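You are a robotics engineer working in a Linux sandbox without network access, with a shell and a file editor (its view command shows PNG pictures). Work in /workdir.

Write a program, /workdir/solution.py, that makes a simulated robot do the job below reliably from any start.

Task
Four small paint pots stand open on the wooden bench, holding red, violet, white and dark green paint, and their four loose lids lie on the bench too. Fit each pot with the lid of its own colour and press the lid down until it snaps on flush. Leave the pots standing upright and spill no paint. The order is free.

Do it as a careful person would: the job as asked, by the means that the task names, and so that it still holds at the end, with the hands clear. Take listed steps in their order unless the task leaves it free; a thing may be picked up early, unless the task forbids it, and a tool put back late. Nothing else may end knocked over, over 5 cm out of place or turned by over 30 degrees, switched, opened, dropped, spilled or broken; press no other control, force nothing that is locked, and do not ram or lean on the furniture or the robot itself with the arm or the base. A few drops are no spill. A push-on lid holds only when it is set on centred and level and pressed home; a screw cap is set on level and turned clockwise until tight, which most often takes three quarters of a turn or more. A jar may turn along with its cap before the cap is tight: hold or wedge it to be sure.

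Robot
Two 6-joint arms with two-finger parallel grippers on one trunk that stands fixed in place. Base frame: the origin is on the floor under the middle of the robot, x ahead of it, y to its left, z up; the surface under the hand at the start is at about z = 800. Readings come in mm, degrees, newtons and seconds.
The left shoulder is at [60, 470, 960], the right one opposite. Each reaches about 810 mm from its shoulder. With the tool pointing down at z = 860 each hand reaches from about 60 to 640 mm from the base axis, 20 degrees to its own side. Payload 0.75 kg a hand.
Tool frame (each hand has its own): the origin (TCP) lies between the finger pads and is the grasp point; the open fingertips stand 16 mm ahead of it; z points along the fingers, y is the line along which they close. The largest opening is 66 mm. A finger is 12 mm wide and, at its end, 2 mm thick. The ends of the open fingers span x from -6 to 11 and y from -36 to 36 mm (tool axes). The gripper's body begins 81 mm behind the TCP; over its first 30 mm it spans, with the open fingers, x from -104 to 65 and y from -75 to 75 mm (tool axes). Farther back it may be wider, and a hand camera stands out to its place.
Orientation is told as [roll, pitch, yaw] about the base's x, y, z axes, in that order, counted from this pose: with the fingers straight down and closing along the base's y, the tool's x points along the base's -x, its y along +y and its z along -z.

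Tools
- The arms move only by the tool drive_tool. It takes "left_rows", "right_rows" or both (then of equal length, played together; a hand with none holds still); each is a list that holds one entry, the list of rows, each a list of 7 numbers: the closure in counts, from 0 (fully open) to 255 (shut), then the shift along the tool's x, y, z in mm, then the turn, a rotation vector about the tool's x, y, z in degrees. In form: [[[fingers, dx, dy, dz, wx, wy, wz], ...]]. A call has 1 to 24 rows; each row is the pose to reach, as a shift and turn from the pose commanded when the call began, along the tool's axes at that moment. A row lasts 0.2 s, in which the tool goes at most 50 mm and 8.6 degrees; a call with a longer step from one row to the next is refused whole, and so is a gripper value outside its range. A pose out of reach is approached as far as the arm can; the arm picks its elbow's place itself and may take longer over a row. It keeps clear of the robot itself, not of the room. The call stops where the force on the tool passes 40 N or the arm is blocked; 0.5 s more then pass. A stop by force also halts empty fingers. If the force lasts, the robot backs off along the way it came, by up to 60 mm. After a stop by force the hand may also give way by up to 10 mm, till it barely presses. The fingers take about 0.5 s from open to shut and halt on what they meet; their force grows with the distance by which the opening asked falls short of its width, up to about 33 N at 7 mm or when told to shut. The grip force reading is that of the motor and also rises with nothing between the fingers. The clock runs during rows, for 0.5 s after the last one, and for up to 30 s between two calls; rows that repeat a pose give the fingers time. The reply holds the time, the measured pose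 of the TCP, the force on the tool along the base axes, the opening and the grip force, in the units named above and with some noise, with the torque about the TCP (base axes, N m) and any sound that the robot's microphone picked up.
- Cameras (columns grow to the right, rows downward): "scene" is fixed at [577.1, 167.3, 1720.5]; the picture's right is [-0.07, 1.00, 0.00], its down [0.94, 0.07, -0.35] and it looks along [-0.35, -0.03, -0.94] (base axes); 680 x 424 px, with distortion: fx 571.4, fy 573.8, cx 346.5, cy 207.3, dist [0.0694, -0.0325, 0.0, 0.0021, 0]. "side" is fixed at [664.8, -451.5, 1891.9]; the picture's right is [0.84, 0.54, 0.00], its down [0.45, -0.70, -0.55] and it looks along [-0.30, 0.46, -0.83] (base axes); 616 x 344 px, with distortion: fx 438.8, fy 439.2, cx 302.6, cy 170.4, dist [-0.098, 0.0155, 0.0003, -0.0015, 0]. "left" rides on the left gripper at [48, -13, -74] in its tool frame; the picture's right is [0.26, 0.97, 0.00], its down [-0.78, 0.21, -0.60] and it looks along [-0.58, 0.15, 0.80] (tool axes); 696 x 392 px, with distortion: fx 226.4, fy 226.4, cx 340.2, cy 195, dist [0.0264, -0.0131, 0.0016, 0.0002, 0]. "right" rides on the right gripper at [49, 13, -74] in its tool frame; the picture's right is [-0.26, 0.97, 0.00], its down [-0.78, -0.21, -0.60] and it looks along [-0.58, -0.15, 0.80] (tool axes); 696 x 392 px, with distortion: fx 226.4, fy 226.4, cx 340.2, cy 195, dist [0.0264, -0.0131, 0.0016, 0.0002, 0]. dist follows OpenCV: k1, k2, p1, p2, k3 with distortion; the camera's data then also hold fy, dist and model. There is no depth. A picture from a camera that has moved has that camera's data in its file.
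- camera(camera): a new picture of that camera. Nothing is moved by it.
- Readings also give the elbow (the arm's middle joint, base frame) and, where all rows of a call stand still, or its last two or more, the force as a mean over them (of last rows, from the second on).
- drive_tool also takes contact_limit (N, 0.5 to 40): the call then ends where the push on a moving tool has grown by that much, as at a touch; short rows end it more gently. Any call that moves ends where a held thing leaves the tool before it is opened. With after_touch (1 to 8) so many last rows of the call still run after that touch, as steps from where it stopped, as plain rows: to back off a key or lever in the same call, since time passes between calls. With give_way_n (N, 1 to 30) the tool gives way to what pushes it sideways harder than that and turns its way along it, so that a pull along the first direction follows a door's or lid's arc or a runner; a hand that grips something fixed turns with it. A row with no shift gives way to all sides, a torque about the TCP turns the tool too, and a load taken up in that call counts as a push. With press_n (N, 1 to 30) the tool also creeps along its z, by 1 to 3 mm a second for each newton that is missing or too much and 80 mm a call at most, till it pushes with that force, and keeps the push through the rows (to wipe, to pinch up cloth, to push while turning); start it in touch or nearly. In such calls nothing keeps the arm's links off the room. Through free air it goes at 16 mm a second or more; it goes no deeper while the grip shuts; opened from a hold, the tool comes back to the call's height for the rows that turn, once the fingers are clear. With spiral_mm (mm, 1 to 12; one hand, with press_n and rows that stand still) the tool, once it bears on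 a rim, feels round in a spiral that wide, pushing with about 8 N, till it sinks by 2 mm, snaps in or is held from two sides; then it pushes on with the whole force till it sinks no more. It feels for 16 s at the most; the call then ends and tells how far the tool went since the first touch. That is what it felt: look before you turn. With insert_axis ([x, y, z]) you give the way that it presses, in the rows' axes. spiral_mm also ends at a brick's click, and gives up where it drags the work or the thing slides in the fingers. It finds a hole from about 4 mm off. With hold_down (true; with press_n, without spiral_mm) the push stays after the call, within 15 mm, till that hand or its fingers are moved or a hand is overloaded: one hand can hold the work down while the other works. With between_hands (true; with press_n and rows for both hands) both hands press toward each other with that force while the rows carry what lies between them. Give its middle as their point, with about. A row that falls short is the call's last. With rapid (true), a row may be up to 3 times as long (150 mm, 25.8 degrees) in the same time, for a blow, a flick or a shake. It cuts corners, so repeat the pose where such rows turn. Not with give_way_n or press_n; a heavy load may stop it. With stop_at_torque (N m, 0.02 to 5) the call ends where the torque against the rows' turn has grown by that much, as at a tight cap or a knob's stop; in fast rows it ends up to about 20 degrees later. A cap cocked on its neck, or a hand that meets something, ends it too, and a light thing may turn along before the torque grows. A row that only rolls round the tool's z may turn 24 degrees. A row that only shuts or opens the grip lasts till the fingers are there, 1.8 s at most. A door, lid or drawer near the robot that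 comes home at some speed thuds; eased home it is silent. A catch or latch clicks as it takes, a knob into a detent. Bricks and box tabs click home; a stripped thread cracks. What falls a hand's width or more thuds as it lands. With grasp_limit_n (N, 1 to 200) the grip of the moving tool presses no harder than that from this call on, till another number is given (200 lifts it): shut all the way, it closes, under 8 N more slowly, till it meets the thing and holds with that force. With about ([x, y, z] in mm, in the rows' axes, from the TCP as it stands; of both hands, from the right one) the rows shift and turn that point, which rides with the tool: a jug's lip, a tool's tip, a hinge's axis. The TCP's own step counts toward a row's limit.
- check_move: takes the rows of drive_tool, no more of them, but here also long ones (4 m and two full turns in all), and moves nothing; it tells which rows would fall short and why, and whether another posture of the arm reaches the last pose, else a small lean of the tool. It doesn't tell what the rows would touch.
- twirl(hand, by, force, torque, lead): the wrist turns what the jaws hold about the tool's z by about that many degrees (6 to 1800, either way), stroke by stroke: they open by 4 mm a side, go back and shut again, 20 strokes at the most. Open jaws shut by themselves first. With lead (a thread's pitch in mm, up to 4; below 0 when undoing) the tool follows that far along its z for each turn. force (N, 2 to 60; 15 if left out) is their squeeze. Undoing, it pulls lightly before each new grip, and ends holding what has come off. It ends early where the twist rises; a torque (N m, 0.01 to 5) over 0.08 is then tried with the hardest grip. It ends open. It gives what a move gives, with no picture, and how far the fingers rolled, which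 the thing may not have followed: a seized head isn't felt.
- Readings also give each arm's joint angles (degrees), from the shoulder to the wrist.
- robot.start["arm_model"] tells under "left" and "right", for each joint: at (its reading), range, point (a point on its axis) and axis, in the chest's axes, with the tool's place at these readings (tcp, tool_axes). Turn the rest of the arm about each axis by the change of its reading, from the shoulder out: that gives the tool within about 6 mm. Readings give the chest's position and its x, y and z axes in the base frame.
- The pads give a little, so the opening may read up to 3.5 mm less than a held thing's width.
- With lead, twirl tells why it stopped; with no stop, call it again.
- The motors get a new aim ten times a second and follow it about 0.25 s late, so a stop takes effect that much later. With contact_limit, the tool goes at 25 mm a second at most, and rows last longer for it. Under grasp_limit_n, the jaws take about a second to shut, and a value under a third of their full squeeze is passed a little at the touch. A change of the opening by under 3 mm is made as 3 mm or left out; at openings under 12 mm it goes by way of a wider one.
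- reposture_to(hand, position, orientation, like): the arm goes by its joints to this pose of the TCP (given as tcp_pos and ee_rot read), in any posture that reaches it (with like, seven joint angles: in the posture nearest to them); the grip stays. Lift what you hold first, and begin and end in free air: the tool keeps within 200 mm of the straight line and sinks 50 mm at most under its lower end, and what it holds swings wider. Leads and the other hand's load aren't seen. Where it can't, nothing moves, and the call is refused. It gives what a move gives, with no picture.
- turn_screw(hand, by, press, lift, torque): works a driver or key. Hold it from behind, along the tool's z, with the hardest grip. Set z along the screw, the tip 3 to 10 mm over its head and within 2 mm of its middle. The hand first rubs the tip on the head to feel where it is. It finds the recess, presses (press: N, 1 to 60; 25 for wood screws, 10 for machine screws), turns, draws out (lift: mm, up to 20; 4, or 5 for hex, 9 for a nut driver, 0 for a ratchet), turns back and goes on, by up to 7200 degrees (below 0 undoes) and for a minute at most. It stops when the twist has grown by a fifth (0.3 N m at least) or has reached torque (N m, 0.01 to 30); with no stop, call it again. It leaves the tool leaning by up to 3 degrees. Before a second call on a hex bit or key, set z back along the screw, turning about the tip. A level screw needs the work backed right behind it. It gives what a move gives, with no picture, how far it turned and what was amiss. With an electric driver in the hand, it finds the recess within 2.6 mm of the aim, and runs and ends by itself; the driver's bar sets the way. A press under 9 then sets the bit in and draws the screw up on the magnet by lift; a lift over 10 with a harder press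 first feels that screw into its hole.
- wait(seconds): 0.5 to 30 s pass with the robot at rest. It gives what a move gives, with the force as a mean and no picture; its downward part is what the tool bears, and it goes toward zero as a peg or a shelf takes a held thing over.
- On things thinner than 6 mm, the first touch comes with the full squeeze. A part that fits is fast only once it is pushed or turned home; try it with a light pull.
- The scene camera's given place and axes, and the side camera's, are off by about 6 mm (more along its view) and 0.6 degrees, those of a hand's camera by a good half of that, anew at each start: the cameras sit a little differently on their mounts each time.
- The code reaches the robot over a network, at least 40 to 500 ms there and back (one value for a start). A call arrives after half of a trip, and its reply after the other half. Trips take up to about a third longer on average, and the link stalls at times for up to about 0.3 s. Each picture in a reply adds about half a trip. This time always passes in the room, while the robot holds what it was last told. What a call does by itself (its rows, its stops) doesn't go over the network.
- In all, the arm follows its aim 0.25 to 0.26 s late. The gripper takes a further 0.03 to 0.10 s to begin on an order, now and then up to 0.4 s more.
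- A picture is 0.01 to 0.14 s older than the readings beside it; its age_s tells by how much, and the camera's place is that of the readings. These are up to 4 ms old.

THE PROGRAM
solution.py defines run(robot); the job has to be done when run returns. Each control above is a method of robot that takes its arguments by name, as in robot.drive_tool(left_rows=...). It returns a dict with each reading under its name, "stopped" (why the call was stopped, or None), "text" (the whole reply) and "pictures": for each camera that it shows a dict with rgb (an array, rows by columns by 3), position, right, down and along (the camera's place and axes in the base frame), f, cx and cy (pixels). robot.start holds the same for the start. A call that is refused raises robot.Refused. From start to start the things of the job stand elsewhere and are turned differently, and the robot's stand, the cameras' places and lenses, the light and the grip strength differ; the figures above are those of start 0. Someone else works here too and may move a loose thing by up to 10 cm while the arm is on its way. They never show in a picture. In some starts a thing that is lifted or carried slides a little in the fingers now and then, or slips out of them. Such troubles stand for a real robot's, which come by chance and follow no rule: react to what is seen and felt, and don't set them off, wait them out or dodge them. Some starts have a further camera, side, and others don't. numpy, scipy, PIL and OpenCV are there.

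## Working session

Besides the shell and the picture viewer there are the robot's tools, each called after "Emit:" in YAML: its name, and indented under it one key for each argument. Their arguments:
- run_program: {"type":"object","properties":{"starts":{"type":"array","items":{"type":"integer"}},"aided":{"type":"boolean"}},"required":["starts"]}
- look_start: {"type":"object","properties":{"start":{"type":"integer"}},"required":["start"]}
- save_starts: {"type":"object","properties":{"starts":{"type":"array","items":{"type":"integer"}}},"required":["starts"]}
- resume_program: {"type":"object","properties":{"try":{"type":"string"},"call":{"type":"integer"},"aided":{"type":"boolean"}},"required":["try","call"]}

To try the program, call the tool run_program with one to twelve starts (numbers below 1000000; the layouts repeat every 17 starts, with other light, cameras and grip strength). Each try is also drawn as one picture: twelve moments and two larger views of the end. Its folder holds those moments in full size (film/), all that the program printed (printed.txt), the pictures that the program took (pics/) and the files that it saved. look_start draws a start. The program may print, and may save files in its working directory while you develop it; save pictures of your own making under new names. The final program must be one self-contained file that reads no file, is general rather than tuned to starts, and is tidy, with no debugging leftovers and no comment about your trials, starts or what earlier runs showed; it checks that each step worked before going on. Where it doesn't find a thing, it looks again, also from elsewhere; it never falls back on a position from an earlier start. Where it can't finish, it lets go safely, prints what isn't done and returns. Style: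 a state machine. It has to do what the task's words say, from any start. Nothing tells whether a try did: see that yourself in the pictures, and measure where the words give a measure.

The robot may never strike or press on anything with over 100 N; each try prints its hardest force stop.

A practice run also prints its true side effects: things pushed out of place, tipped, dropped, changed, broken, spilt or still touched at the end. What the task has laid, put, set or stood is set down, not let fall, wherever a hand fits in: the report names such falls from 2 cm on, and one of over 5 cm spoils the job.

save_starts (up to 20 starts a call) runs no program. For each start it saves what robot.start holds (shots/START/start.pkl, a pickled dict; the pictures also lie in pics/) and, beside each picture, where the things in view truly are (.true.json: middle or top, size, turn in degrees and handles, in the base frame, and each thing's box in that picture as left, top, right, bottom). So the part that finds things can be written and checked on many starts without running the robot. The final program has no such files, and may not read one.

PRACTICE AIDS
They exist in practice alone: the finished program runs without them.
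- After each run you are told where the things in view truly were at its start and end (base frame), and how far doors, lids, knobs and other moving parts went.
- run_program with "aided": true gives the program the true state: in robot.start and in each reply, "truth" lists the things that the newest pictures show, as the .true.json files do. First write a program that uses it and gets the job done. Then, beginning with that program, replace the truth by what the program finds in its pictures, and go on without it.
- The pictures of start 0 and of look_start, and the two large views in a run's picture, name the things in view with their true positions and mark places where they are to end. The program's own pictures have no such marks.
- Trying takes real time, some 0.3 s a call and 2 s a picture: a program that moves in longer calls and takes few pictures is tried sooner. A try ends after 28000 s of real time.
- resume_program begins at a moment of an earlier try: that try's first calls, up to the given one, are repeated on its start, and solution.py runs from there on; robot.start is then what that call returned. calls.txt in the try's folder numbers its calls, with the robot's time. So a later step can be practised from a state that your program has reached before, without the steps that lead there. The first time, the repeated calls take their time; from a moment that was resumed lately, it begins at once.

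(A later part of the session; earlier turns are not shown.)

```bash
cd /workdir; cat src/d_arm.py src/e_plan.py
```

```text
# ---------------------------------------------------------------- moving an arm

CLEAR_Z = 882.0  # the lowest point of a travelling hand stays above this


class Setback(Exception):
    """A step did not go as it should; the arm is at rest."""


class Arm:
    """One arm, steered joint by joint.

    Friction keeps a joint still as long as its aim leads it by an amount within a band. To move, the aim
    leads by the band's edge; to stay, by its middle. The edges are learned from every move.
    """

    ROW_SHIFT, ROW_TURN, CALL_ROWS = 25.0, 7.0, 24
    STIFFNESS = np.array([1.5, 4.6, 4.0, 0.8, 1.0, 0.3])  # N m for each degree by which an aim leads

    def __init__(self, robot, hand):
        self.robot, self.hand = robot, hand
        self.side = 1 if hand == "left" else -1
        self.chain = Chain(robot.start, hand)
        self.calibration = Calibration(self.chain, inverse(self.chain.tool) @ View(robot.start["pictures"][hand]).pose)
        self.edges = np.array([[-0.2, -2.1, -1.2, -0.2, -0.35, -0.25], [0.2, -0.2, 0.0, 0.2, 0.4, 0.25]])
        self.bias = np.zeros(6)  # by how much the camera's given place differs from the arm's readings, in joint angles
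        self.closure = 0
        self.grip = None  # pose of the held lid in the tool's frame
        self.face = None  # its LidFace, if its top faces the hand
        self.snapped = False
        self.at_home = False
        self.last_view = None
        self.read(robot.start)
        self.aim = self.joints

    def joints_in(self, reply):
        """Joint angles from the tool's pose in a reply, which is told more finely than they are."""
        rotation = Rotation.from_euler("xyz", reply[self.hand + "_ee_rot"], degrees=True).as_matrix() @ TOOL_DOWN
        rough = np.array(reply[self.hand + "_joint angles"])[Chain.MOVING]
        return self.chain.approach(pose(reply[self.hand + "_tcp_pos"], rotation), rough)[0]

    def read(self, reply):
        self.joints = self.joints_in(reply)
        if reply.get("stopped"):
            self.aim = self.joints
        self.opening = reply[self.hand + "_gripper_width"]
        if self.grip is not None:
            self.listen(reply)
            if not self.holds_lid:
                raise Setback("the lid has slipped out of the fingers")

    def listen(self, reply):
        self.snapped |= any("heard" in line and "snap" in line for line in reply["text"].splitlines())

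    def tool_at(self, joints):
        return self.calibration.tool(joints + self.bias)

    @property
    def tool(self):
        return self.tool_at(self.joints)

    @property
    def holds_lid(self):
        return self.closure > 0 and self.opening > LID_RADIUS + POT_RADIUS - 1.5

    def load(self, joints):
        """How a posture scales each joint's band: the shoulder's grows with the reach."""
        tool = self.chain.forward(joints)[0]
        scale = np.ones(6)
        scale[1] = np.linalg.norm((carry(tool, np.array([0, 0, -100.0])) - self.chain.points[1])[:2]) / 420
        return scale

    def lead(self, joints, way):
        """By how much the aims have to lead for a way of -1 (down), 0 (still) or 1 (up) in each joint."""
        low, high = self.edges * self.load(joints)
        return (low + high) / 2 + (high - low) / 2 * way

    def send(self, aims):
        """Drive through joint aims, a row for each and more where they lie far apart. False on a stop."""
        spaced = [self.aim]
        for aim in aims:
            spaced += self.rows_between(spaced[-1], aim, 45.0, 8.2)
        self.at_home = False
        for first in range(1, len(spaced), self.CALL_ROWS):
            part = spaced[first:first + self.CALL_ROWS]
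            steps = inverse(self.chain.forward(self.aim)[0]) @ self.chain.forward(np.array(part))[0]
            rows = [[self.closure, *step[:3, 3].tolist(), *turn_vector(step[:3, :3]).tolist()] for step in steps]
            reply = self.robot.drive_tool(**{self.hand + "_rows": [rows]})
            self.aim = part[-1]
            self.read(reply)
            if reply["stopped"]:
                return False
        return True

    def rows_between(self, start, end, shift, angle=ROW_TURN):
        """Joint angles from one posture to another, spaced to fit into rows."""
        tools = self.chain.forward(np.linspace(start, end, 9))[0]
        gaps = np.array([pose_gap(a, b) for a, b in zip(tools, tools[1:])])
        count = 8 * max(np.linalg.norm(gaps[:, :3], axis=1).max() / shift, np.linalg.norm(gaps[:, 3:], axis=1).max() / angle)
        return list(np.linspace(start, end, int(count) + 2)[1:])

    def follow(self, postures, shift=ROW_SHIFT, touching=False):
        """Take the joints through postures and leave them at rest. False if the robot stopped on the way."""
        path = [self.joints]
        for posture in postures:
            path += self.rows_between(path[-1], posture, shift)
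        ways = [np.clip((b - a) / 0.02, -1, 1) for a, b in zip(path, path[1:])]
        aims = [joints + self.lead(joints, way) for joints, way in zip(path[1:], ways)]
        if not self.send(aims + [aims[-1]] * 2 + [path[-1] + self.lead(path[-1], 0)]):
            return False
        if touching:
            return True
        # A joint that went steadily one way at the end shows that edge of its band.
        travel = path[-1] - path[max(len(path) - 4, 0)]
        shown = (aims[-1] - self.joints) / self.load(self.joints)
        for k in np.flatnonzero((np.abs(travel) > 0.5) & (ways[-1] * np.sign(travel) == 1)):
            edge = int(travel[k] > 0)
            self.edges[edge, k] += np.clip(0.3 * (shown[k] - self.edges[edge, k]), -0.2, 0.2)
        return True

    def move(self, postures, shift=ROW_SHIFT):
        """Follow postures through free air. Friction alone can set off a force stop, so one is not final."""
        for _ in range(3):
            if self.follow(postures, shift):
                return
            nearest = np.argmin([np.abs(posture - self.joints).max() for posture in postures])
            postures = postures[min(nearest + 1, len(postures) - 1):]
        raise Setback("the arm is blocked")

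    def swung(self, joints, height):
        """Posture in which the shoulder alone has taken the tool so much higher."""
        goal = self.tool_at(joints)[2, 3] + height
        joints = joints.copy()
        for _ in range(3):
            joints[1] += (goal - self.tool_at(joints)[2, 3]) / self.chain.forward(joints)[1][2, 1]
        return joints

    def raised(self, joints, height):
        """Posture with the tool straight above its place; it tips with the shoulder, so the elbow stays bent."""
        swung = self.swung(joints, height)
        goal = pose(self.tool_at(joints)[:3, 3] + height * UP, self.tool_at(swung)[:3, :3])
        straight = self.joints_for(goal, swung)
        return swung if straight is None else straight

    def shortfall(self, joints):
        """By how much a posture is too low to travel over the pots."""
        return max(CLEAR_Z - carry(self.tool_at(joints), HAND_POINTS)[:, 2].min(), 0.0)

    def rise(self):
        height = self.shortfall(self.joints)
        if height > 8:
            self.move([self.raised(self.joints, height * part) for part in (0.1, 0.3, 0.6, 1.0)], 15)

    def travel(self, goal):
        """Go up, across and straight down to a posture."""
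        self.rise()
        height = self.shortfall(goal)
        above = self.raised(goal, height)
        self.move([self.swung(joints, self.shortfall(joints)) for joints in np.linspace(self.joints, above, 7)[1:]])
        if height > 1:
            self.move([self.raised(goal, height * part) for part in (0.6, 0.3, 0.0)], 12)

    def reach(self, tool):
        """Bring the tool to a pose close by, aiming off by as much as it falls short."""
        goal = aim = self.joints_for(tool, self.joints)
        if goal is None:
            raise Setback("the hand cannot get there")
        for _ in range(4):
            self.move([aim], 8)
            if np.abs(pose_gap(tool, self.tool)).max() < 1.2:
                return
            aim = aim + 0.8 * (goal - self.joints)

    def settle(self, posture):
        """Go slowly to a posture that lies a little beyond a touch."""
        self.follow([posture], 4, touching=True)

    def descend(self, tool, touching):
        """Come straight down on a pose from just above it; with touching, until the fingertips rest on the bench."""
        joints = self.joints_for(tool)
        if joints is None:
            raise Setback("the hand cannot get there")
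        self.move([self.raised(joints, 8)], 6)
        if not touching:
            self.reach(tool)
            return
        for depth in (4.5, 8.5):
            if self.tool[2, 3] > tool[2, 3] + 1:
                self.settle(self.raised(joints, -depth))

    def bear(self, posture, force):
        """Push straight down from a posture, each joint taking its share. False on a stop.

        The push eases off within the same call, because a snap between two calls would not be heard.
        """
        torques = -force * self.chain.forward(posture)[1][2] * 180 / np.pi / 1000
        idle = posture + self.lead(posture, np.eye(6)[1] * np.sign(torques[1]))
        full, eased = (idle + share * torques / self.STIFFNESS for share in (1.0, 0.4))
        return self.send([*np.linspace(self.aim, full, 4)[1:], *[full] * 6, eased, eased])

    def landing(self, joints, goal):
        """Posture in which the shoulder alone has brought the held lid down to the height of a goal."""
        for _ in range(2):
            joints = self.swung(joints, goal[2, 3] - (self.tool_at(joints) @ self.grip)[2, 3])
        return joints

    def line_up(self, goal):
        """Trim the wrist, which has the least friction, until the held lid will land on a goal just below it."""
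        def error(joints):
            return pose_gap(goal, self.tool_at(self.landing(joints, goal)) @ self.grip)[[0, 1, 5]]

        def within(tolerance):
            miss = error(self.joints)
            return np.hypot(*miss[:2]) < tolerance and abs(miss[2]) < 1 + tolerance

        for attempt in range(10):
            if within(0.3 + 0.04 * attempt):
                self.look()
                if within(0.6 + 0.04 * attempt):
                    return
            start, miss = self.joints, error(self.joints)
            slopes = np.transpose([error(start + 0.1 * step) - miss for step in np.eye(6)[3:]]) / 0.1
            trim = np.r_[0, 0, 0, -np.linalg.solve(slopes, miss)]
            trim[np.abs(trim) < [0, 0, 0, 0.05, 0.05, 0.6]] = 0
            gap = (self.tool_at(start + trim) @ self.grip)[2, 3] - goal[2, 3]
            self.follow([start + trim if 3.5 < gap < 11 else self.swung(start + trim, 7 - gap)], 2)

    def relax(self):
        """Stop pushing."""
        self.send([self.joints + self.lead(self.joints, 0)] * 2)

    def set_fingers(self, closure):
        self.closure = closure
        self.send([self.aim] * 3)

    def let_go(self):
        self.grip = self.face = None
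        self.snapped = False
        self.set_fingers(0)

    def home(self):
        """Go to the waiting pose beside the work, where the commanded pose becomes exactly known."""
        self.rise()
        position = [250.0, self.side * 420.0, 1060.0]
        self.aim = self.chain.approach(pose(position, TOOL_DOWN), [15.0, -10, 100, 0, 90, 15])[0]
        self.read(self.robot.reposture_to(hand=self.hand, position=position, orientation=[0.0, 0.0, 0.0],
                                          like=np.insert(self.aim, 2, 0.0).tolist()))
        self.at_home = True

    def joints_for(self, tool, guess=None):
        """Posture for a pose of the tool, within the joints' ranges; or None."""
        if guess is None:
            bearing = np.degrees(np.arctan2(*(tool[:2, 3] - self.chain.points[1, :2])[::-1]))
            guess = [-self.side * bearing, 25, 65, 0, 75, (self.side * (azimuth_of(tool) - bearing) + 180) % 360 - 180]
        joints = self.calibration.joints_for(tool, guess)
        low, high = self.chain.limits
        return joints - self.bias if joints is not None and np.all((joints > low + 8) & (joints < high - 8)) else None

    def mask_hand(self, view, grip=None):
        """Mark what the fingers hide in a view, and what a lid with that pose in the tool's frame hides."""
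        solids = [finger_points(side, self.opening) for side in (1, -1)]
        if grip is not None:
            rim = outline(LID_RADIUS + 1, 24)[0]
            solids.append(carry(grip, np.r_[rim, rim - LID_HEIGHT * UP]))
        view.free = 1 - view.hidden_by([carry(inverse(self.calibration.seat()), solid) for solid in solids], 4)

    def look(self):
        """A picture from the hand at rest. If it holds a lid, the lid is found anew between the fingers."""
        self.read(self.robot.wait(seconds=0.5))
        reply = self.robot.camera(camera=self.hand)
        view = View(reply["pictures"][self.hand])
        view.joints = self.chain.approach(view.pose @ inverse(self.calibration.read_seat), self.joints)[0]
        self.bias = view.joints - self.joints
        view.pose = self.tool @ self.calibration.seat()
        self.mask_hand(view)
        if self.face is not None:
            self.listen(reply)
            lid = self.face.find_held(view, self.tool @ self.grip)
            if lid is None:
                raise Setback("the lid is not seen between the fingers")
            self.grip = inverse(self.tool) @ lid
            self.mask_hand(view, self.grip)
        self.last_view = view
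        return view


# ---------------------------------------------------------------- planning

LEANS = (0, 8, 16, 24, 30, 36, 42, -12, -24, -34)
MEETING_POINT = (335.0, 0.0, 988.0)
MIDDLE = flat_pose(330, 0, LOOSE_LID.height, 45)  # both hands reach the bench here

# x, y, z, azimuth, lean and bank of the left hand's survey poses; the right hand's are their mirror images.
SURVEY = ((380, 230, 1030, 0, 0, 0), (420, 310, 980, 0, 18, 0), (410, 260, 980, 25, 0, 0), (420, 230, 980, 0, 0, 15),
          (380, 180, 960, 0, -8, 0), (400, 170, 980, 10, 5, -15), (440, 140, 990, -10, 15, 0), (380, 120, 990, -45, 0, 0),
          (470, 80, 960, -40, 25, 0), (430, 220, 970, -105, 0, 0))
SECOND_SURVEY = ((320, 90, 1010, -20, 0, 0), (310, 330, 1010, 0, -10, 0), (450, 460, 1030, 0, 0, 0), (520, 300, 1000, 20, 10, 0),
                 (490, 170, 980, -60, 15, 0), (420, 30, 980, -50, 22, 0), (380, 160, 1000, 70, 0, 0))


def survey_postures(arm, poses):
    tools = [pose((x, arm.side * y, z), attitude(arm.side * azimuth, lean) @ turn(arm.side * bank, 0, 0))
             for x, y, z, azimuth, lean, bank in poses]
    return [joints for joints in map(arm.joints_for, tools) if joints is not None and joints[2] > 35]


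def planned_grip(lean):
    """Pose of a lid in the tool's frame when leaning fingers take it with their lowest corners on the bench."""
    contact = np.array([1 + lean / 12, 0, TIP_Z - LID_HEIGHT / 2 + abs(lean) / 20])
    rotation = attitude(0, lean)
    return inverse(pose(-LID_HEIGHT / 2 * UP - rotation @ contact, rotation))


def clearance(tool, pots):
    """Least gap between the gripper and the pots, or between its body and the bench."""
    points = carry(tool, HAND_POINTS)
    gaps = [np.maximum(np.linalg.norm(points[:, :2] - pot[:2, 3], axis=1) - LID_RADIUS - 2, points[:, 2] - LIDDED_POT.height).min()
            for pot in pots]
    return min(gaps + [points[HAND_POINTS[:, 2] < -40, 2].min() - BENCH_Z])


@dataclass
class Station:
    """A posture that brings a held lid to a pose, and how awkward it is."""
    joints: np.ndarray
    lid: np.ndarray
    cost: float


def best_station(arm, grip, place, pots, side_cost=lambda lid: 0.0):
    """The easiest of the four ways in which a hand can bring a lid to a place; or None."""
    stations = []
    for lid in quarters(place):
        tool = lid @ inverse(grip)
        joints = arm.joints_for(tool)
        gap = clearance(tool, [pot for pot in pots if distance(pot, place) > 40])
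        if joints is not None and joints[2] > 15 and gap > 4:
            strain = np.maximum([(60 - joints[2]) / 12, abs(joints[3]) / 40, (abs(joints[5]) - 60) / 80, (20 - gap) / 8], 0)
            stations.append(Station(joints, lid, (strain ** 2).sum() + side_cost(lid)))
    return min(stations, key=lambda station: station.cost, default=None)


def tip_spots(lid):
    """The places beside a lid where the open fingertips come down."""
    return carry(lid, np.concatenate([level_grid((-10, 11, side * 34 - 5, side * 34 + 6), -4.0, 1.5) for side in (1, -1)]))


def on_bench(lid):
    return lid[2, 3] < BENCH_Z + POT_HEIGHT / 2


def on_top(pot):
    """Pose of a lid that closes a pot."""
    return flat_pose(*pot[:2, 3], LIDDED_POT.height, yaw_of(pot))


def lookouts(arm, joints, place, shape):
    """Postures above a working posture that show a thing well: from one side, from the other and from the middle."""
    working = arm.tool_at(joints)
    frame = turn(0, 0, azimuth_of(working))
    trial = copy(arm.last_view)
    arm.mask_hand(trial, arm.grip)
    least_bend = min(joints[2] - 4, 43)
    postures = []
    for offsets in ((45, 65, 85), (-45, -65, -85), (-20, 0, 20)):
        options = []
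        for sideways, ahead, height, tip in product(offsets, (-70, -45, -20, 0, 20), (0, 30, 60), (-8, 0, 10, 20)):
            position = np.r_[place[:2, 3], CLEAR_Z + 30 + height] + frame @ [ahead, sideways, 0]
            tool = pose(position, working[:3, :3] @ turn(0, tip, 0))
            trial.pose = tool @ arm.calibration.seat()
            sight = trial.pose[:3, 3] - place[:3, 3]
            options.append((in_sight(trial, place, shape.radius + 1) ** 4 * sight[2] / np.linalg.norm(sight) ** 1.5, tool))
        for _, tool in sorted(options, key=lambda option: -option[0]):
            posture = arm.joints_for(tool)
            if posture is not None and posture[2] > least_bend and abs(posture[5] - joints[5]) < 90:
                postures.append(posture)
                break
    return postures or [arm.raised(joints, arm.shortfall(joints) + 20)]


def meeting(giver, taker):
    """Postures in which two hands face each other over the bench's front, the second one standing off from the lid
    that the first one holds; and the pose of that lid as the second one will take it."""
    guess = [45, 22, 120, 125, 64, 0]
    options = []
    for swing, roll in product((90, 75, 60), (0, 90, 180, 270)):
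        offered = pose(MEETING_POINT, turn(-giver.side * swing, 0, 0) @ TOOL_DOWN @ turn(0, 0, roll))
        for lid in quarters(nudged(offered @ giver.grip, [0, 0, -LID_HEIGHT, 180, 0, 0]))[1::2]:
            first, second = giver.joints_for(offered, guess), taker.joints_for(facing(lid, 60), guess)
            if first is not None and second is not None:
                cost = sum((joints[3] / 120) ** 2 + (40 / joints[4]) ** 2 + (joints[5] / 120) ** 2 + arm.shortfall(joints) / 10
                           for arm, joints in ((giver, first), (taker, second)))
                options.append((cost, first, second, lid))
    if not options:
        raise Setback("the hands cannot meet")
    return min(options, key=lambda option: option[0])[1:]


def facing(lid, standoff):
    """Pose of a tool that is square to a lid and stands off from the grasp."""
    return nudged(lid @ inverse(planned_grip(0)), [0, 0, -standoff, 0, 0, 0])
```

```bash
cd /workdir; cat src/f_job.py
```

```text
# ---------------------------------------------------------------- what is known

class Bench:
    """Where the pots and the loose lids were last seen."""

    def __init__(self):
        self.pots, self.lids = {}, {}  # by colour
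        self.faces = {}  # the tops of the lids that have been handled, each in its four quarter turns
        self.closed = set()
        self.views = {}  # each hand's last survey
        self.decoys = []  # places where something only looked like a pot or a lid

    def is_adrift(self, colour):
        """A lid that has been handled and is not home may lie on any pot, or upside down with its colour faded."""
        return colour in self.faces and colour not in self.closed

    def could_be_pot(self, seen, colour):
        return seen.colour == colour and (seen.shape is OPEN_POT or seen.shape is LIDDED_POT and not self.is_adrift(colour))

    def could_be_lid(self, seen, colour):
        if any(distance(seen.place, lid) < 25 for other, lid in self.lids.items() if other != colour):
            return False
        if self.is_adrift(colour):
            return seen.shape is LOOSE_LID or seen.shape is LIDDED_POT and seen.colour == colour
        return seen.shape is LOOSE_LID and seen.colour == colour

    def update(self, known, colour, sightings):
        def merit(seen):
            unmoved = colour in known and distance(seen.place, known[colour]) < 25
            doubts = sum(distance(seen.place, decoy) < 25 for decoy in self.decoys)
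            return seen.score + 0.3 * (seen.colour == colour) + unmoved - 0.3 * doubts

        near = [seen for seen in sightings if colour not in known or distance(seen.place, known[colour]) < 130]
        best = max(near, key=merit, default=None)
        if best is not None and merit(best) > 0.35:
            known[colour] = best.place

    def note(self, sightings):
        for colour in sorted(COLOURS, key=lambda colour: colour not in self.lids):
            self.update(self.pots, colour, [seen for seen in sightings if self.could_be_pot(seen, colour)])
            if colour not in self.closed:
                self.update(self.lids, colour, [seen for seen in sightings if self.could_be_lid(seen, colour)])

    def note_surveys(self):
        """Take in what the surveys show. While no lid has been handled, all else that looks like one is a decoy."""
        sightings = [seen for views in self.views.values() for seen in find_things(views, BENCH_AREA)]
        self.note(sightings)
        if not self.faces:
            known = [*self.pots.values(), *self.lids.values()]
            self.decoys += [seen.place for seen in sightings if all(distance(seen.place, place) > 25 for place in known)]

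    def pick_station(self, arm, lean, colour):
        return best_station(arm, planned_grip(lean), self.lids[colour], self.pots.values(),
                            lambda lid: 12 * clutter(self.views[arm.hand], tip_spots(lid)))

    def pot_station(self, arm, grip, pot):
        return best_station(arm, grip, on_top(pot), self.pots.values())

    def bare_station(self, arm, grip, near):
        """An easy way to lay a lid on bare bench close to a place; or None."""
        taken = [*self.pots.values(), *self.lids.values()]
        spots = [flat_pose(x, y, LOOSE_LID.height, yaw) for x, y, yaw in product(range(310, 470, 25), range(-350, 351, 25), (0, 45))]
        stations = []
        for spot in sorted(spots, key=lambda spot: distance(spot, near)):
            room = min((distance(spot, place) for place in taken), default=np.inf)
            if len(stations) < 50 and room > 72:
                litter = clutter(self.views[arm.hand], level_grid(around(spot, 42), BENCH_Z, 3.0))
                cost = 30 * litter + distance(spot, near) / 30 + max(90 - room, 0) / 6
                station = best_station(arm, grip, spot, self.pots.values(), lambda lid: cost)
                stations += [station] if station else []
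        return min(stations, key=lambda station: station.cost, default=None)


# ---------------------------------------------------------------- the job

@dataclass
class Plan:
    colour: str
    arm: Arm
    lean: float
    relay: bool  # only lay the lid down in the middle, from where it is easier to take to its pot
    cost: float


class Job:
    """The state machine. Each state is a method that does one step, checks it and returns the next state."""

    PICKS, SEARCHES = 9, 4  # for each colour
    LANDINGS, SETBACKS = 7, 40
    PRESS_FORCES = (8, 14, 20, 26, 32, 38, 44)
    SUNK, SEATED = -4.0, 2.0  # between these heights, counted from a closed lid's, a lid has gone over the rim

    def __init__(self, robot):
        self.robot = robot
        self.arms = [Arm(robot, hand) for hand in HANDS]
        self.bench = Bench()
        self.count = Counter()
        self.doubts = {}  # by colour
        self.plan = self.colour = None
        self.station = None  # for the lid on the bench or on its pot, whichever comes next
        self.pot = None  # exact pose of the pot, as the working hand measured it

    def run(self):
        state = self.prepare
        while state:
            try:
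                state = state()
            except (Setback, self.robot.Refused) as reason:
                print(f"{state.__name__}: {reason}")
                state = self.recover if self.allows("setback", self.SETBACKS + 5) else None
        for colour in COLOURS:
            if colour not in self.bench.closed:
                print(f"Not done: the {colour} pot is not closed.")
            elif colour in self.doubts:
                print(f"Not sure: the {colour} lid {self.doubts[colour]}.")

    def allows(self, what, limit):
        self.count[what] += 1
        return self.count[what] <= limit

    @property
    def other(self):
        return self.arms[self.arm is self.arms[0]]

    def use(self, arm):
        self.arm = arm
        if not self.other.at_home:
            self.other.home()

    def tour(self, postures):
        views = []
        for posture in postures:
            self.arm.travel(posture)
            views.append(self.arm.look())
        return views

    def lose(self, known, what):
        self.bench.decoys.append(known.pop(self.colour))
        return Setback(f"the {self.colour} {what} is not where it was seen")

    def has_moved(self, known, views):
        """Take in close views of the present lid or pot and of its surroundings."""
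        expected = known[self.colour]
        self.bench.note(find_things(views, around(expected, 140)))
        return distance(known[self.colour], expected) > 20

    def examine_lid(self, view):
        """Exact pose of the lid below the hand, and its face unless it lies upside down."""
        faces, expected = self.bench.faces.get(self.colour), self.station.lid
        face, lid = recognise(faces, view, expected, 9) if faces else (None, None)
        if face and (lid[2, 3] > LOOSE_LID.height + 3 or tilt_of(lid) > 3):
            return lid, face
        overturned = faces and not face
        lid = measure_lid(view, expected, LEVEL if overturned else LEVEL_CLOSE) if on_bench(expected) else None
        if lid is None:
            raise self.lose(self.bench.lids, "lid")
        return lid, None if overturned else LidFace(view, lid)

    def lid_height(self):
        """How far the held lid stands above a closed one."""
        return (self.arm.tool @ self.arm.grip)[2, 3] - LIDDED_POT.height

    def lower_lid(self):
        self.arm.settle(self.arm.landing(self.arm.joints, shifted(self.station.lid, -2 * UP)))

    def plans(self, colour):
        """All ways to take a lid to its pot, straight or by way of the middle; those tried before count as harder."""
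        bench, ways = self.bench, []
        for arm, lean in product(self.arms, LEANS):
            if arm.hand in bench.views:
                grip = planned_grip(lean)
                stations = (bench.pick_station(arm, lean, colour), best_station(arm, grip, MIDDLE, []),
                            bench.pot_station(arm, grip, bench.pots[colour]))
                base = abs(lean) / 20 + 1.5 * (lean < 0) + 0.5 * self.count[colour, arm.hand, lean]
                ways.append((arm, lean, base, *(station.cost if station else np.inf for station in stations)))
        onward = min(base + middle + pot for _, _, base, _, middle, pot in ways)
        plans = [Plan(colour, arm, lean, relay, base + pick + (middle + onward + 2.5 if relay else pot))
                 for arm, lean, base, pick, middle, pot in ways for relay in (False, True)]
        return [plan for plan in plans if plan.cost < np.inf]

    def aim_at_pot(self):
        grip = planned_grip(self.plan.lean) if self.arm.grip is None else self.arm.grip
        self.station = self.bench.pot_station(self.arm, grip, self.bench.pots[self.colour] if self.pot is None else self.pot)
        if self.station is None:
            raise Setback(f"the hand cannot bring the {self.colour} lid to its pot")

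    def aim_at_lid(self):
        self.station = self.bench.pick_station(self.arm, self.plan.lean, self.colour)
        if self.station is None:
            raise Setback(f"the hand cannot get at the {self.colour} lid")

    # ---- states

    def prepare(self):
        """Survey the bench with each hand; the same pictures show how that hand truly stands."""
        for arm in self.arms:
            if not arm.at_home:
                arm.home()
        for arm, poses in product(self.arms, (SURVEY, SECOND_SURVEY)):
            if arm.hand not in self.bench.views:
                self.use(arm)
                for view in self.tour(survey_postures(arm, poses)):
                    arm.calibration.add(view)
                if arm.calibration.solve():
                    self.bench.views[arm.hand] = list(arm.calibration.views)
        if not self.bench.views:
            raise Setback("the bench is not recognised")
        self.bench.note_surveys()
        return self.choose

    def choose(self):
        """Take the next colour, with the hand and the lean that suit both its lid and its pot."""
        bench = self.bench
        left = [colour for colour in COLOURS if colour not in bench.closed and self.count["pick", colour] < self.PICKS]
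        found = [colour for colour in left if colour in bench.lids and colour in bench.pots]
        if self.count["setback"] > self.SETBACKS:
            return self.finish
        if any(self.allows(("search", colour), self.SEARCHES) for colour in left if colour not in found):
            return self.search
        plans = [plan for colour in found for plan in self.plans(colour)]
        if not plans:
            return self.search if left and self.allows("last search", self.SEARCHES) else self.finish
        self.plan = min(plans, key=lambda plan: plan.cost + 2 * (plan.arm is not self.arm) + self.count["pick", plan.colour])
        self.colour, self.pot = self.plan.colour, None
        self.count[self.colour, self.plan.arm.hand, self.plan.lean] += 1
        self.use(self.plan.arm)
        return self.find_pot if on_bench(bench.lids[self.colour]) and not self.plan.relay else self.find_lid

    def search(self):
        """Look over the whole bench again, from other places each time."""
        self.count["search"] += 1
        poses = (SURVEY[1::2], SURVEY[::2], SECOND_SURVEY)[self.count["search"] % 3]
        for arm in (self.arm, self.other):
            if arm.hand in self.bench.views:
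                self.use(arm)
                self.bench.views[arm.hand] = self.tour(survey_postures(arm, poses))
        self.bench.note_surveys()
        return self.choose

    def find_pot(self):
        """Measure the pot from postures close to the one that will set the lid on."""
        arm, self.pot = self.arm, None
        self.aim_at_pot()
        views = self.tour(lookouts(arm, self.station.joints, self.bench.pots[self.colour], OPEN_POT))
        arm.calibration.improve(views)
        if self.has_moved(self.bench.pots, views):
            if arm.grip is not None and self.allows(("follow", self.colour), 3):
                return self.find_pot
            raise Setback(f"the {self.colour} pot has been moved")
        self.pot = measure_pot(views, self.bench.pots[self.colour])
        if self.pot is None:
            raise self.lose(self.bench.pots, "pot")
        self.bench.pots[self.colour] = self.pot
        return self.find_lid if arm.grip is None else self.set_on

    def find_lid(self):
        """See that the lid and what stands around it are still where they were."""
        self.aim_at_lid()
        views = self.tour(lookouts(self.arm, self.station.joints, self.bench.lids[self.colour], LOOSE_LID)[:2])
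        if self.has_moved(self.bench.lids, views):
            raise Setback(f"the {self.colour} lid has been moved")
        self.aim_at_lid()
        return self.grasp

    def grasp(self):
        """Take the lid by two sides, with the fingertips down on the bench."""
        arm, grip = self.arm, planned_grip(self.plan.lean)
        arm.travel(arm.raised(self.station.joints, 22))
        view = arm.look()
        lid, face = self.examine_lid(view)
        self.count["pick", self.colour] += 1
        self.count["landing"] = self.count["search", self.colour] = 0
        arm.descend(lid @ inverse(grip), touching=on_bench(lid))
        arm.set_fingers(SHUT)
        if abs(arm.opening - 2 * LID_RADIUS + 1) > 2.5:
            raise Setback(f"the fingers did not close on the {self.colour} lid")
        arm.grip, arm.face = grip, face
        arm.look()
        if (inverse(grip) @ arm.grip)[2, 3] < -4:
            arm.let_go()
            raise Setback(f"the fingers hold only the edge of the {self.colour} lid")
        self.bench.faces.setdefault(self.colour, [LidFace(view, turned) for turned in quarters(lid)])
        del self.bench.lids[self.colour]
        arm.rise()
        return self.turn_over if face is None else self.put_down if self.plan.relay else self.bring

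    def turn_over(self):
        """Hold an overturned lid out to the other hand, which takes it from its top."""
        giver, taker = self.arm, self.other
        offering, waiting, lid = meeting(giver, taker)
        giver.travel(offering)
        taker.travel(waiting)
        try:
            for reach, standoff in ((25, 30), (8, 12), (6, -2)):
                face, lid = recognise(self.bench.faces[self.colour], taker.look(), lid, reach)
                if face is None:
                    raise Setback(f"the top of the {self.colour} lid is not seen")
                taker.reach(facing(lid, standoff))
            taker.set_fingers(SHUT)
            if not taker.holds_lid:
                raise Setback(f"the other hand did not get the {self.colour} lid")
            taker.grip, taker.face = planned_grip(0), face
            self.arm = taker
        finally:
            self.other.let_go()
            self.other.reach(nudged(self.other.tool, [0, 0, -50, 0, 0, 0]))
            self.other.home()
        taker.look()
        return self.put_down

    def bring(self):
        """Take the lid to a place over its pot and a little beyond, from where one picture shows them both."""
        arm = self.arm
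        if self.pot is None:
            return self.find_pot
        self.aim_at_pot()
        peep = arm.joints_for(nudged(self.station.lid, [22 - self.plan.lean / 2, 0, 28, 0, 0, 0]) @ inverse(arm.grip))
        arm.travel(arm.raised(self.station.joints, 28) if peep is None else peep)
        seen = measure_pot([arm.look()], self.pot, least_sight=0.2)
        return self.find_pot if seen is None or distance(seen, self.pot) > 2.5 else self.set_on

    def set_on(self):
        """Line the lid up just over the rim and lower it lightly."""
        arm = self.arm
        if not self.allows("landing", self.LANDINGS):
            raise Setback(f"the {self.colour} lid does not go on")
        self.aim_at_pot()
        goal = self.station.lid
        arm.travel(arm.swung(self.station.joints, 22))
        arm.move([arm.swung(self.station.joints, 11)], 5)
        arm.line_up(shifted(goal, LID_OVERLAP * UP))
        self.lower_lid()
        arm.look()
        lid, height = arm.tool @ arm.grip, self.lid_height()
        centred = distance(lid, goal) < (5 if height < self.SEATED else 2.2)
        return self.press if arm.snapped or centred and height < 5.5 and tilt_of(lid) < 5 else self.bring

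    def press(self):
        """Press harder step by step until the lid snaps; not hard, though, on one that stays up on the rim."""
        arm, posture = self.arm, self.arm.joints
        rim_force = 20 if self.count["landing"] <= 2 else 26
        for force in self.PRESS_FORCES:
            if arm.snapped or not arm.bear(posture, force) or arm.snapped:
                break
            arm.look()
            if self.lid_height() < self.SUNK or self.lid_height() > self.SEATED and force >= rim_force:
                break
        arm.relax()
        if arm.snapped:
            return self.release
        if not self.SUNK <= self.lid_height() <= self.SEATED:
            return self.bring
        # A seated lid is never lifted again: if it holds after all, the pot would come with it.
        return self.regrip if self.allows(("regrip", self.colour), 2) else self.release

    def regrip(self):
        """Let a seated lid that will not snap settle by itself, and take hold of it again."""
        arm = self.arm
        held = arm.grip, arm.face
        arm.let_go()
        arm.set_fingers(SHUT)
        arm.grip, arm.face = held
        arm.look()
        return self.press

    def release(self):
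        arm = self.arm
        if arm.holds_lid and self.lid_height() > self.SEATED:
            self.lower_lid()
        self.bench.closed.add(self.colour)
        if not arm.snapped:
            self.doubts[self.colour] = "was pressed hard, but not heard to snap"
        arm.let_go()
        arm.rise()
        return self.check

    def check(self):
        """The lid has to be seen level and at the height of a closed one, from here or from elsewhere."""
        arm, goal = self.arm, self.station.lid
        for posture in [None, *lookouts(arm, arm.joints, goal, LIDDED_POT)]:
            view = arm.look() if posture is None else self.tour([posture])[0]
            lid = recognise(self.bench.faces[self.colour], view, goal, 10)[1]
            if lid is not None and abs(lid[2, 3] - goal[2, 3]) < 1.8 and tilt_of(lid) < 2.5:
                print(f"The {self.colour} lid sits flush on its pot.")
                return self.choose
        self.doubts[self.colour] = "was not seen flush"
        return self.choose

    def put_down(self):
        """Lay the held lid on bare bench: in the middle if that was planned, else close by."""
        arm = self.arm
        near = MIDDLE if self.plan.relay and arm.face is not None else arm.tool
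        station = self.bench.bare_station(arm, arm.grip, near) or self.bench.bare_station(arm, planned_grip(16), near)
        if station is None:
            raise Setback("there is no room to lay the lid down")
        arm.travel(arm.raised(station.joints, 12))
        arm.settle(arm.raised(station.joints, -3))
        arm.let_go()
        self.bench.lids[self.colour] = station.lid
        arm.rise()
        return self.choose

    def recover(self):
        """Set down what is held and get clear."""
        arm = self.arm
        if arm.snapped:
            return self.release
        if arm.grip is not None and arm.holds_lid:
            return self.put_down
        arm.let_go()
        arm.rise()
        return self.choose if self.bench.views else self.prepare

    def finish(self):
        for arm in self.arms:
            if not arm.at_home:
                arm.home()
        return None


def run(robot):
    Job(robot).run()
```

```bash
cd /workdir; cat dev/wrap.py dev/flip.py dev/mk.sh dev/lib.py dev/t39.py dev/t37.py; ls dev runs
```

```text
# ======== development wrapper
import pickle, sys, time, traceback
np.set_printoptions(precision=2, suppress=True, linewidth=220)
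LOG = []; TRUTH = {}; JOB = [None]; LIKE = []
class Spy:
    def __init__(s, r): s.r = r; s.start = r.start; s.Refused = r.Refused; s.n = 0; s.take(r.start)
    def take(s, rep):
        for t in rep.get('truth') or []: TRUTH[t['name']] = t
    def __getattr__(s, name):
        f = getattr(s.r, name)
        def g(**k):
            rep = f(**k); s.n += 1; s.take(rep)
            if name != 'camera': s.last = rep
            if rep.get('stopped'): print('      STOP', s.n, rep['stopped'])
            for l in rep['text'].splitlines():
                if 'heard' in l: print('      ', l)
            return rep
        return g
def truth(c):
    l, p = TRUTH.get(f'{c} pot lid'), TRUTH.get(f'{c} paint pot')
    return '' if not (l and p) else f"T {np.array(l['centre'][:2]) - p['centre'][:2]} z {l['centre'][2]} tilt {l.get('tilt')} dyaw {square_angle(l['yaw'] - p['yaw'])} pot {p['centre']} {p.get('tilt')}"
def trace(cls, name, before=None, after=None):
    f = cls[name] if isinstance(cls, dict) else getattr(cls, name)
    def g(self, *a, **k):
        m = before and before(self, *a)
        r = f(self, *a, **k)
        after and after(self, r, m, *a)
        return r
    g.__name__ = name
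    if isinstance(cls, dict): cls[name] = g
    else: setattr(cls, name, g)
def lidstate(a):
    j = JOB[0]
    if a.grip is None or j.station is None: return ''
    g = pose_gap(j.station.lid, a.tool @ a.grip); d = pose_gap(np.eye(4), inverse(planned_grip(j.plan.lean)) @ a.grip)
    return f'lid-goal {g} grip {d.round(1)}'
STATES = 'prepare choose search find_lid grasp find_pot bring turn_over set_on press regrip release check recover put_down finish'.split()
def on_state(j, n):
    STATE[0] = n
    print(f'[{j.robot.n}] {n}', j.colour, j.arm.hand, j.plan and (j.plan.lean, round(float(j.plan.cost), 1), 'RELAY' * j.plan.relay), '' if j.station is None or n not in ('grasp', 'set_on') else f'c{j.station.cost:.1f} q{j.station.joints.round()}')
STATE = [None]
for n in STATES: trace(Job, n, before=lambda j, n=n: on_state(j, n))
def on_look(a, v, m):
    j = JOB[0]; st = sys._getframe(2).f_code.co_name
    LOG.append(dict(kind='look', n=a.robot.n, hand=a.hand, state=STATE[0], colour=j.colour, view={k: x for k, x in v.__dict__.items() if k not in ('looks', 'spots', 'grey')}, grip=a.grip, grip0=m, opening=a.opening, values=a.calibration.values.copy(),
                    goal=j.station and j.station.lid, pot=j.pot, lean=j.plan and j.plan.lean, truth=dict(TRUTH)))
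    if st != 'tour' and sys._getframe(3).f_code.co_name != 'tour': print(f'    look {a.robot.n}', lidstate(a), f'w{a.opening}', LIKE, truth(j.colour) if STATE[0] in ('set_on', 'press', 'regrip', 'check') else '')
    LIKE.clear()
trace(Arm, 'look', before=lambda a: a.grip, after=on_look)
def on_bear(a, r, m, posture, force=0):
    F = np.array(a.robot.last[a.hand + '_contact_force'])
    LOG.append(dict(kind='bear', n=a.robot.n, hand=a.hand, posture=posture, force=force, aim=a.aim, joints=a.joints, edges=a.edges.copy(), F=F, M=a.robot.last[a.hand + '_moment']))
    print(f'    bear {force} F{F} moved {pose_gap(a.tool_at(posture), a.tool)[:3]} dq {a.joints - posture}')
trace(Arm, 'bear', after=on_bear); trace(Arm, 'settle', after=on_bear)
trace(Arm, 'send', after=lambda a, r, m, *x: LOG.append(dict(kind='send', n=a.robot.n, ok=r, hand=a.hand, aim=a.aim, joints=a.joints, held=a.grip is not None, w=a.opening)))
trace(LidFace, 'fit', after=lambda f, r, m, *x: LIKE.append(round(float(r[1]), 2)))
def on_recognise(faces, r, m, view, guess, reach):
    print('    recognise', LIKE, None if r[0] is None else pose_gap(guess, r[1])); LIKE.clear()
trace(globals(), 'recognise', after=on_recognise)
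def on_measure(views, r, m, place, *a):
    print('    measure', None if r is None else f'{r[:3, 3]} gap {pose_gap(place, r)}')
trace(globals(), 'measure_pot', after=on_measure); trace(globals(), 'measure_lid', after=on_measure)
def on_line(a, r, m, goal):
    print(f'    line_up {a.robot.n - m} calls', pose_gap(goal, a.tool_at(a.landing(a.joints, goal)) @ a.grip), 'gap', ((a.tool @ a.grip) - goal)[2, 3].round(1))
trace(Arm, 'line_up', before=lambda a, g: a.robot.n, after=on_line)
trace(Arm, 'reach', before=lambda a, g: a.robot.n, after=lambda a, r, m, goal: print(f'    reach {a.hand} {a.robot.n - m} calls', pose_gap(goal, a.tool), a.joints.round()))
def on_note(b, r, m, sightings):
    if STATE[0] in ('prepare', 'search'):
        print('     seen', ' '.join(f'{s.shape.name[:3]}{len(s.shape.name)}/{str(s.colour)[:3]}{s.place[:2, 3].astype(int).tolist()}{s.score:.2f}' for s in sightings))
        print('     pots', {c[:3]: p[:2, 3].astype(int).tolist() for c, p in b.pots.items()}, 'lids', {c[:3]: p[:3, 3].astype(int).tolist() for c, p in b.lids.items()})
trace(Bench, 'note', after=on_note)
def run(robot):
    spy = Spy(robot); JOB[0] = Job(spy); t = time.time()
    try: JOB[0].run()
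    except Exception: traceback.print_exc(file=sys.stdout)
    finally:
        print('calls', spy.n, 'real', round(time.time() - t), {k: v for k, v in JOB[0].count.items() if k in ('setback', 'search') or k[0] in ('pick', 'relay')})
        pickle.dump(dict(start=robot.start, log=LOG), open('log2.pkl', 'wb'))
# ======== development hook: lay the first lids down upside down
FLIPS = {}
_rec = recognise; _grasp = Job.grasp
def grasp_hook(self):
    nxt = _grasp(self)
    if self.colour not in FLIPS and len(FLIPS) < NFLIP:
        FLIPS[self.colour] = 1; self.arm.face = None; FAKE[0] = True
        return self.turn_over
    return nxt
FAKE = [False]; NFLIP = 2
grasp_hook.__name__ = 'grasp'; Job.grasp = grasp_hook
def recognise(faces, view, guess, reach):
    r = _rec(faces, view, guess, reach)
    if not (FAKE[0] and STATE[0] == 'turn_over'): return r
    steps = np.arange(-reach, reach + 1, 6.0) if reach > 10 else [0]
    fits = [fit_outline([view], LOOSE_LID, nudged(guess, [x, y, z, 0, 0, 0]), [9, 9, 8, 2, 2, 4]) for x in steps for y in steps for z in ((-10, 0, 10) if reach > 10 else (0,))]
    place, share = max(fits, key=lambda f: f[1][0]); print('    FAKE', share, pose_gap(guess, place))
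    return faces[0], place
_look = Arm.look
def look_hook(self):
    if FAKE[0] and self.face is not None: self.face = None; FAKE[0] = False
    return _look(self)
Arm.look = look_hook
#!/bin/sh
cd /workdir; cat src/*.py "$@" > solution.py; python3 -c "import ast;ast.parse(open('solution.py').read())"
import glob,pickle,sys,time
exec(''.join(open(f).read() for f in sorted(glob.glob('/workdir/src/*.py'))))
np.set_printoptions(precision=2,suppress=True,linewidth=200)
def rpy2R(r): return Rotation.from_euler('xyz',r,degrees=True).as_matrix()@TOOL_DOWN
def mkviews(run,h):
    L=pickle.load(open(f'/workdir/runs/{run}/log.pkl','rb')); st=L['start']; ch=Chain(st,h)
    seat=inverse(ch.tool)@View(st['pictures'][h]).pose
    cal=Calibration(ch,seat); V=[]
    for tag,c,r in L['shots']:
        if c!=h: continue
        v=View(r['pictures'][h]); v.tag=tag; v.read=r['read']; v.truth=r.get('truth')
        v.joints,v.miss=ch.approach(v.pose@inverse(seat),np.array(r['read'][h+'_joint angles'])[ch.MOVING])
        w=r['read'][h+'_gripper_width']
        v.free=1-v.hidden_by([carry(inverse(seat),finger_points(s,w)) for s in (1,-1)],8)
        V.append(v)
    return cal,V,L
def calviews(run,h,k=1):
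    cal,V,L=mkviews(run,h); cal.values=pickle.load(open(f'/workdir/runs/{run}/cal.pkl','rb'))[h][k]
    for v in V:
        v.pose=cal.tool(v.joints)@cal.seat()
        v.free=1-v.hidden_by([carry(inverse(cal.seat()),finger_points(s,v.read[h+'_gripper_width'])) for s in (1,-1)],5)
    return cal,V,L
def draw(v,T,r,sc=3,n=130,col=(0,255,255)):
    c=v.project(T[:3,3]); o=np.rint(c).astype(int)-n//2
    im=cv2.warpAffine(v.rgb,np.array([[sc,0,-o[0]*sc],[0,sc,-o[1]*sc]],float),(n*sc,n*sc),flags=cv2.INTER_CUBIC)
    for p in (v.project(carry(T,outline(r,48)[0]))-o)*sc: cv2.circle(im,tuple(np.rint(p*16).astype(int)),12,col,-1,cv2.LINE_AA,4)
    return im
def grid(ims,cols,out='/tmp/c.png'):
    ims=list(ims)+[ims[0]*0]*(-len(ims)%cols)
    cv2.imwrite(out,np.vstack([np.hstack(ims[i:i+cols]) for i in range(0,len(ims),cols)])[...,::-1])
import json,os
def mk(d):
    v=View.__new__(View); v.__dict__=dict(d); v.grey=v.rgb.astype(np.float32).mean(2); return v
def load2(run):
    D=pickle.load(open(f'/workdir/runs/{run}/log2.pkl','rb'))
    cams=[int(l.split()[0]) for l in open(f'/workdir/runs/{run}/calls.txt') if l.split()[-1]=='camera']
    pics=[p for p in sorted(glob.glob(f'/workdir/runs/{run}/pics/*.png'),key=lambda p:int(os.path.basename(p).split('_')[0])) if '/000_' not in p]
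    D['pics']=dict(zip(cams,pics)); return D
from lib import *
import lib
from collections import defaultdict
MODE=[0]
def find_edges(view, points, reach, shade):
    pixels = view.project(points)
    along = np.roll(pixels, -1, 0) - np.roll(pixels, 1, 0)
    normals = along[:, ::-1] * [1, -1] / (np.linalg.norm(along, axis=1, keepdims=True) + 1e-9)
    steps = np.arange(-reach - 2, reach + 2.1, 0.25)
    grid = pixels[:, None] + steps[:, None] * normals[:, None]
    raw=sample(view.rgb.astype(np.float32), grid)
    if MODE[0]==1: raw=raw/(raw.mean(1,keepdims=True)+8)*90
    if MODE[0]==2: raw=np.log(raw+8)*90
    if MODE[0]==3: raw=np.sqrt(raw+4)*19
    profiles = ndimage.gaussian_filter1d(raw @ contrast(shade), 1.0, axis=0, mode="wrap")
    slopes = np.linalg.norm(ndimage.gaussian_filter1d(profiles, 2.5, axis=1, order=1, mode="nearest"), axis=2) * 4
    peaks = (slopes >= np.roll(slopes, 1, 1)) & (slopes > np.roll(slopes, -1, 1)) & (np.abs(steps) <= reach)
    best = np.argmax(peaks * slopes * np.exp(-0.5 * (steps / reach) ** 2), 1).clip(1, len(steps) - 2)
    before, top, after = (slopes[np.arange(len(points)), best + k] for k in (-1, 0, 1))
    offsets = steps[best] + 0.125 * (after - before) / np.maximum(2 * top - before - after, 1e-6)
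    seen = peaks.any(1) & (sample(view.free, grid).min(1) > 0)
    return pixels + np.where(seen, offsets, 0)[:, None] * normals, normals, seen * top / np.hypot(top, 6.0)
lib.find_edges=find_edges
def potsets(runs):
  for run in runs:
    D=load2(run); L=[e for e in D['log'] if e['kind']=='look']
    for k,e in enumerate(L[:-1]):
        if e['state']=='find_pot' and L[k+1]['state']!='find_pot':
            V=[mk(f['view']) for f in L[k-2:k+1] if f['state']=='find_pot']; h=e['hand']
            nx=[f for f in L[k+1:] if f['hand']==h]
            if not nx or len(V)<3: continue
            ch=Chain(D['start'],h); cal=Calibration(ch,inverse(ch.tool)@View(D['start']['pictures'][h]).pose); cal.values=nx[0]['values']
            for v in V: v.pose=cal.tool(v.joints)@cal.seat()
            T=e['truth'][e['colour']+' paint pot']; pk=outline_peaks(V,OPEN_POT,around(flat_pose(*T['centre'],0),20))
            if pk: yield run,e,V,pk[0][0],T
if __name__=='__main__':
  S=defaultdict(list); n=0
  OPT=((0,0.15),(1,0.15),(1,0.35),(2,0.15),(3,0.15),(3,0.35))
  for run,e,V,P,T in potsets(sys.argv[1:]):
    key=(run,e['colour'],e['hand'])
    if S['seen'].count(key)>=1: continue
    S['seen'].append(key); ref=None
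    for o in OPT:
        MODE[0]=o[0]; sh=Shape('p',POT_RADIUS,859.6,o[1])
        F=[fit_outline(V,sh,flat_pose(*P[:3,3],T['yaw']+d),LEVEL) for d in (-7,0,7)]
        p,s=F[1]; ref=p if ref is None else ref
        singles=[fit_outline([v],sh,p,[9,9,0.01,0.01,0.01,9])[0] for v in V]
        S[o,e['colour']].append([s.min(),s.mean(),max(abs(square_angle(yaw_of(f[0])-yaw_of(p))) for f in F),abs(square_angle(yaw_of(p)-T['yaw'])),distance(p,ref),np.sqrt(np.mean([distance(q,p)**2 for q in singles])),p[2,3]-859.6])
  print('minshare meanshare yawspread yawerr dcentre singles z   (median / worst)')
  for c in COLOURS:
    for o in OPT:
        a=np.array(S[o,c]); print(c[:3],o,len(a),np.median(a,0),np.r_[a[:,:2].min(0),np.abs(a[:,2:]).max(0)])
from lib import *
ims=[]
for a in sys.argv[1:]:
    run,ns=a.split(':'); D=load2(run); L={e['n']:e for e in D['log'] if e['kind']=='look'}
    for n in map(int,ns.split(',')):
        e=L[n]; im=e['view']['rgb'].copy(); cv2.putText(im,f'{run} {n}',(5,15),0,0.5,(0,255,255)); ims.append(im)
grid(ims,2)
dev:
ba.py
ba2.py
ba3.py
ba4.py
ba5.py
ba6.py
base.py
cal1.py
cal2.py
crop1.py
e1.py
e10.py
e11.py
e12.py
e13.py
e14.py
e2.py
e3.py
e4.py
e5.py
e6.py
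e7.py
e8.py
e9.py
flip.py
kin.py
land.sh
lay.pkl
lib.py
mk.sh
mkcal.py
mont.py
t1.py
t10.py
t11.py
t12.py
t13.py
t14.py
t15.py
t16.py
t17.py
t18.py
t19.py
t2.py
t20.py
t21.py
t22.py
t23.py
t24.py
t25.py
t26.py
t27.py
t28.py
t29.py
t3.py
t30.py
t31.py
t32.py
t33.py
t34.py
t35.py
t36.py
t37.py
t38.py
t39.py
t4.py
t5.py
t6.py
t7.py
t8.py
t9.py
vis0.py
wrap.py

runs:
002_start0
003_start0
004_start0
005_start0
006_start0
007_start0
008_start0
010_start0
011_start0
011_start2
011_start4
011_start5
012_start0
012_start10
012_start6
012_start7
013_start0
014_start0
014_start2
015_start0
016_start0
017_start0
017_start2
018_start0
019_start0
019_start2
019_start4
019_start7
020_start0
020_start2
020_start4
020_start7
021_start0
022_start0
022_start2
023_start10
023_start11
023_start12
023_start5
023_start6
023_start8
```

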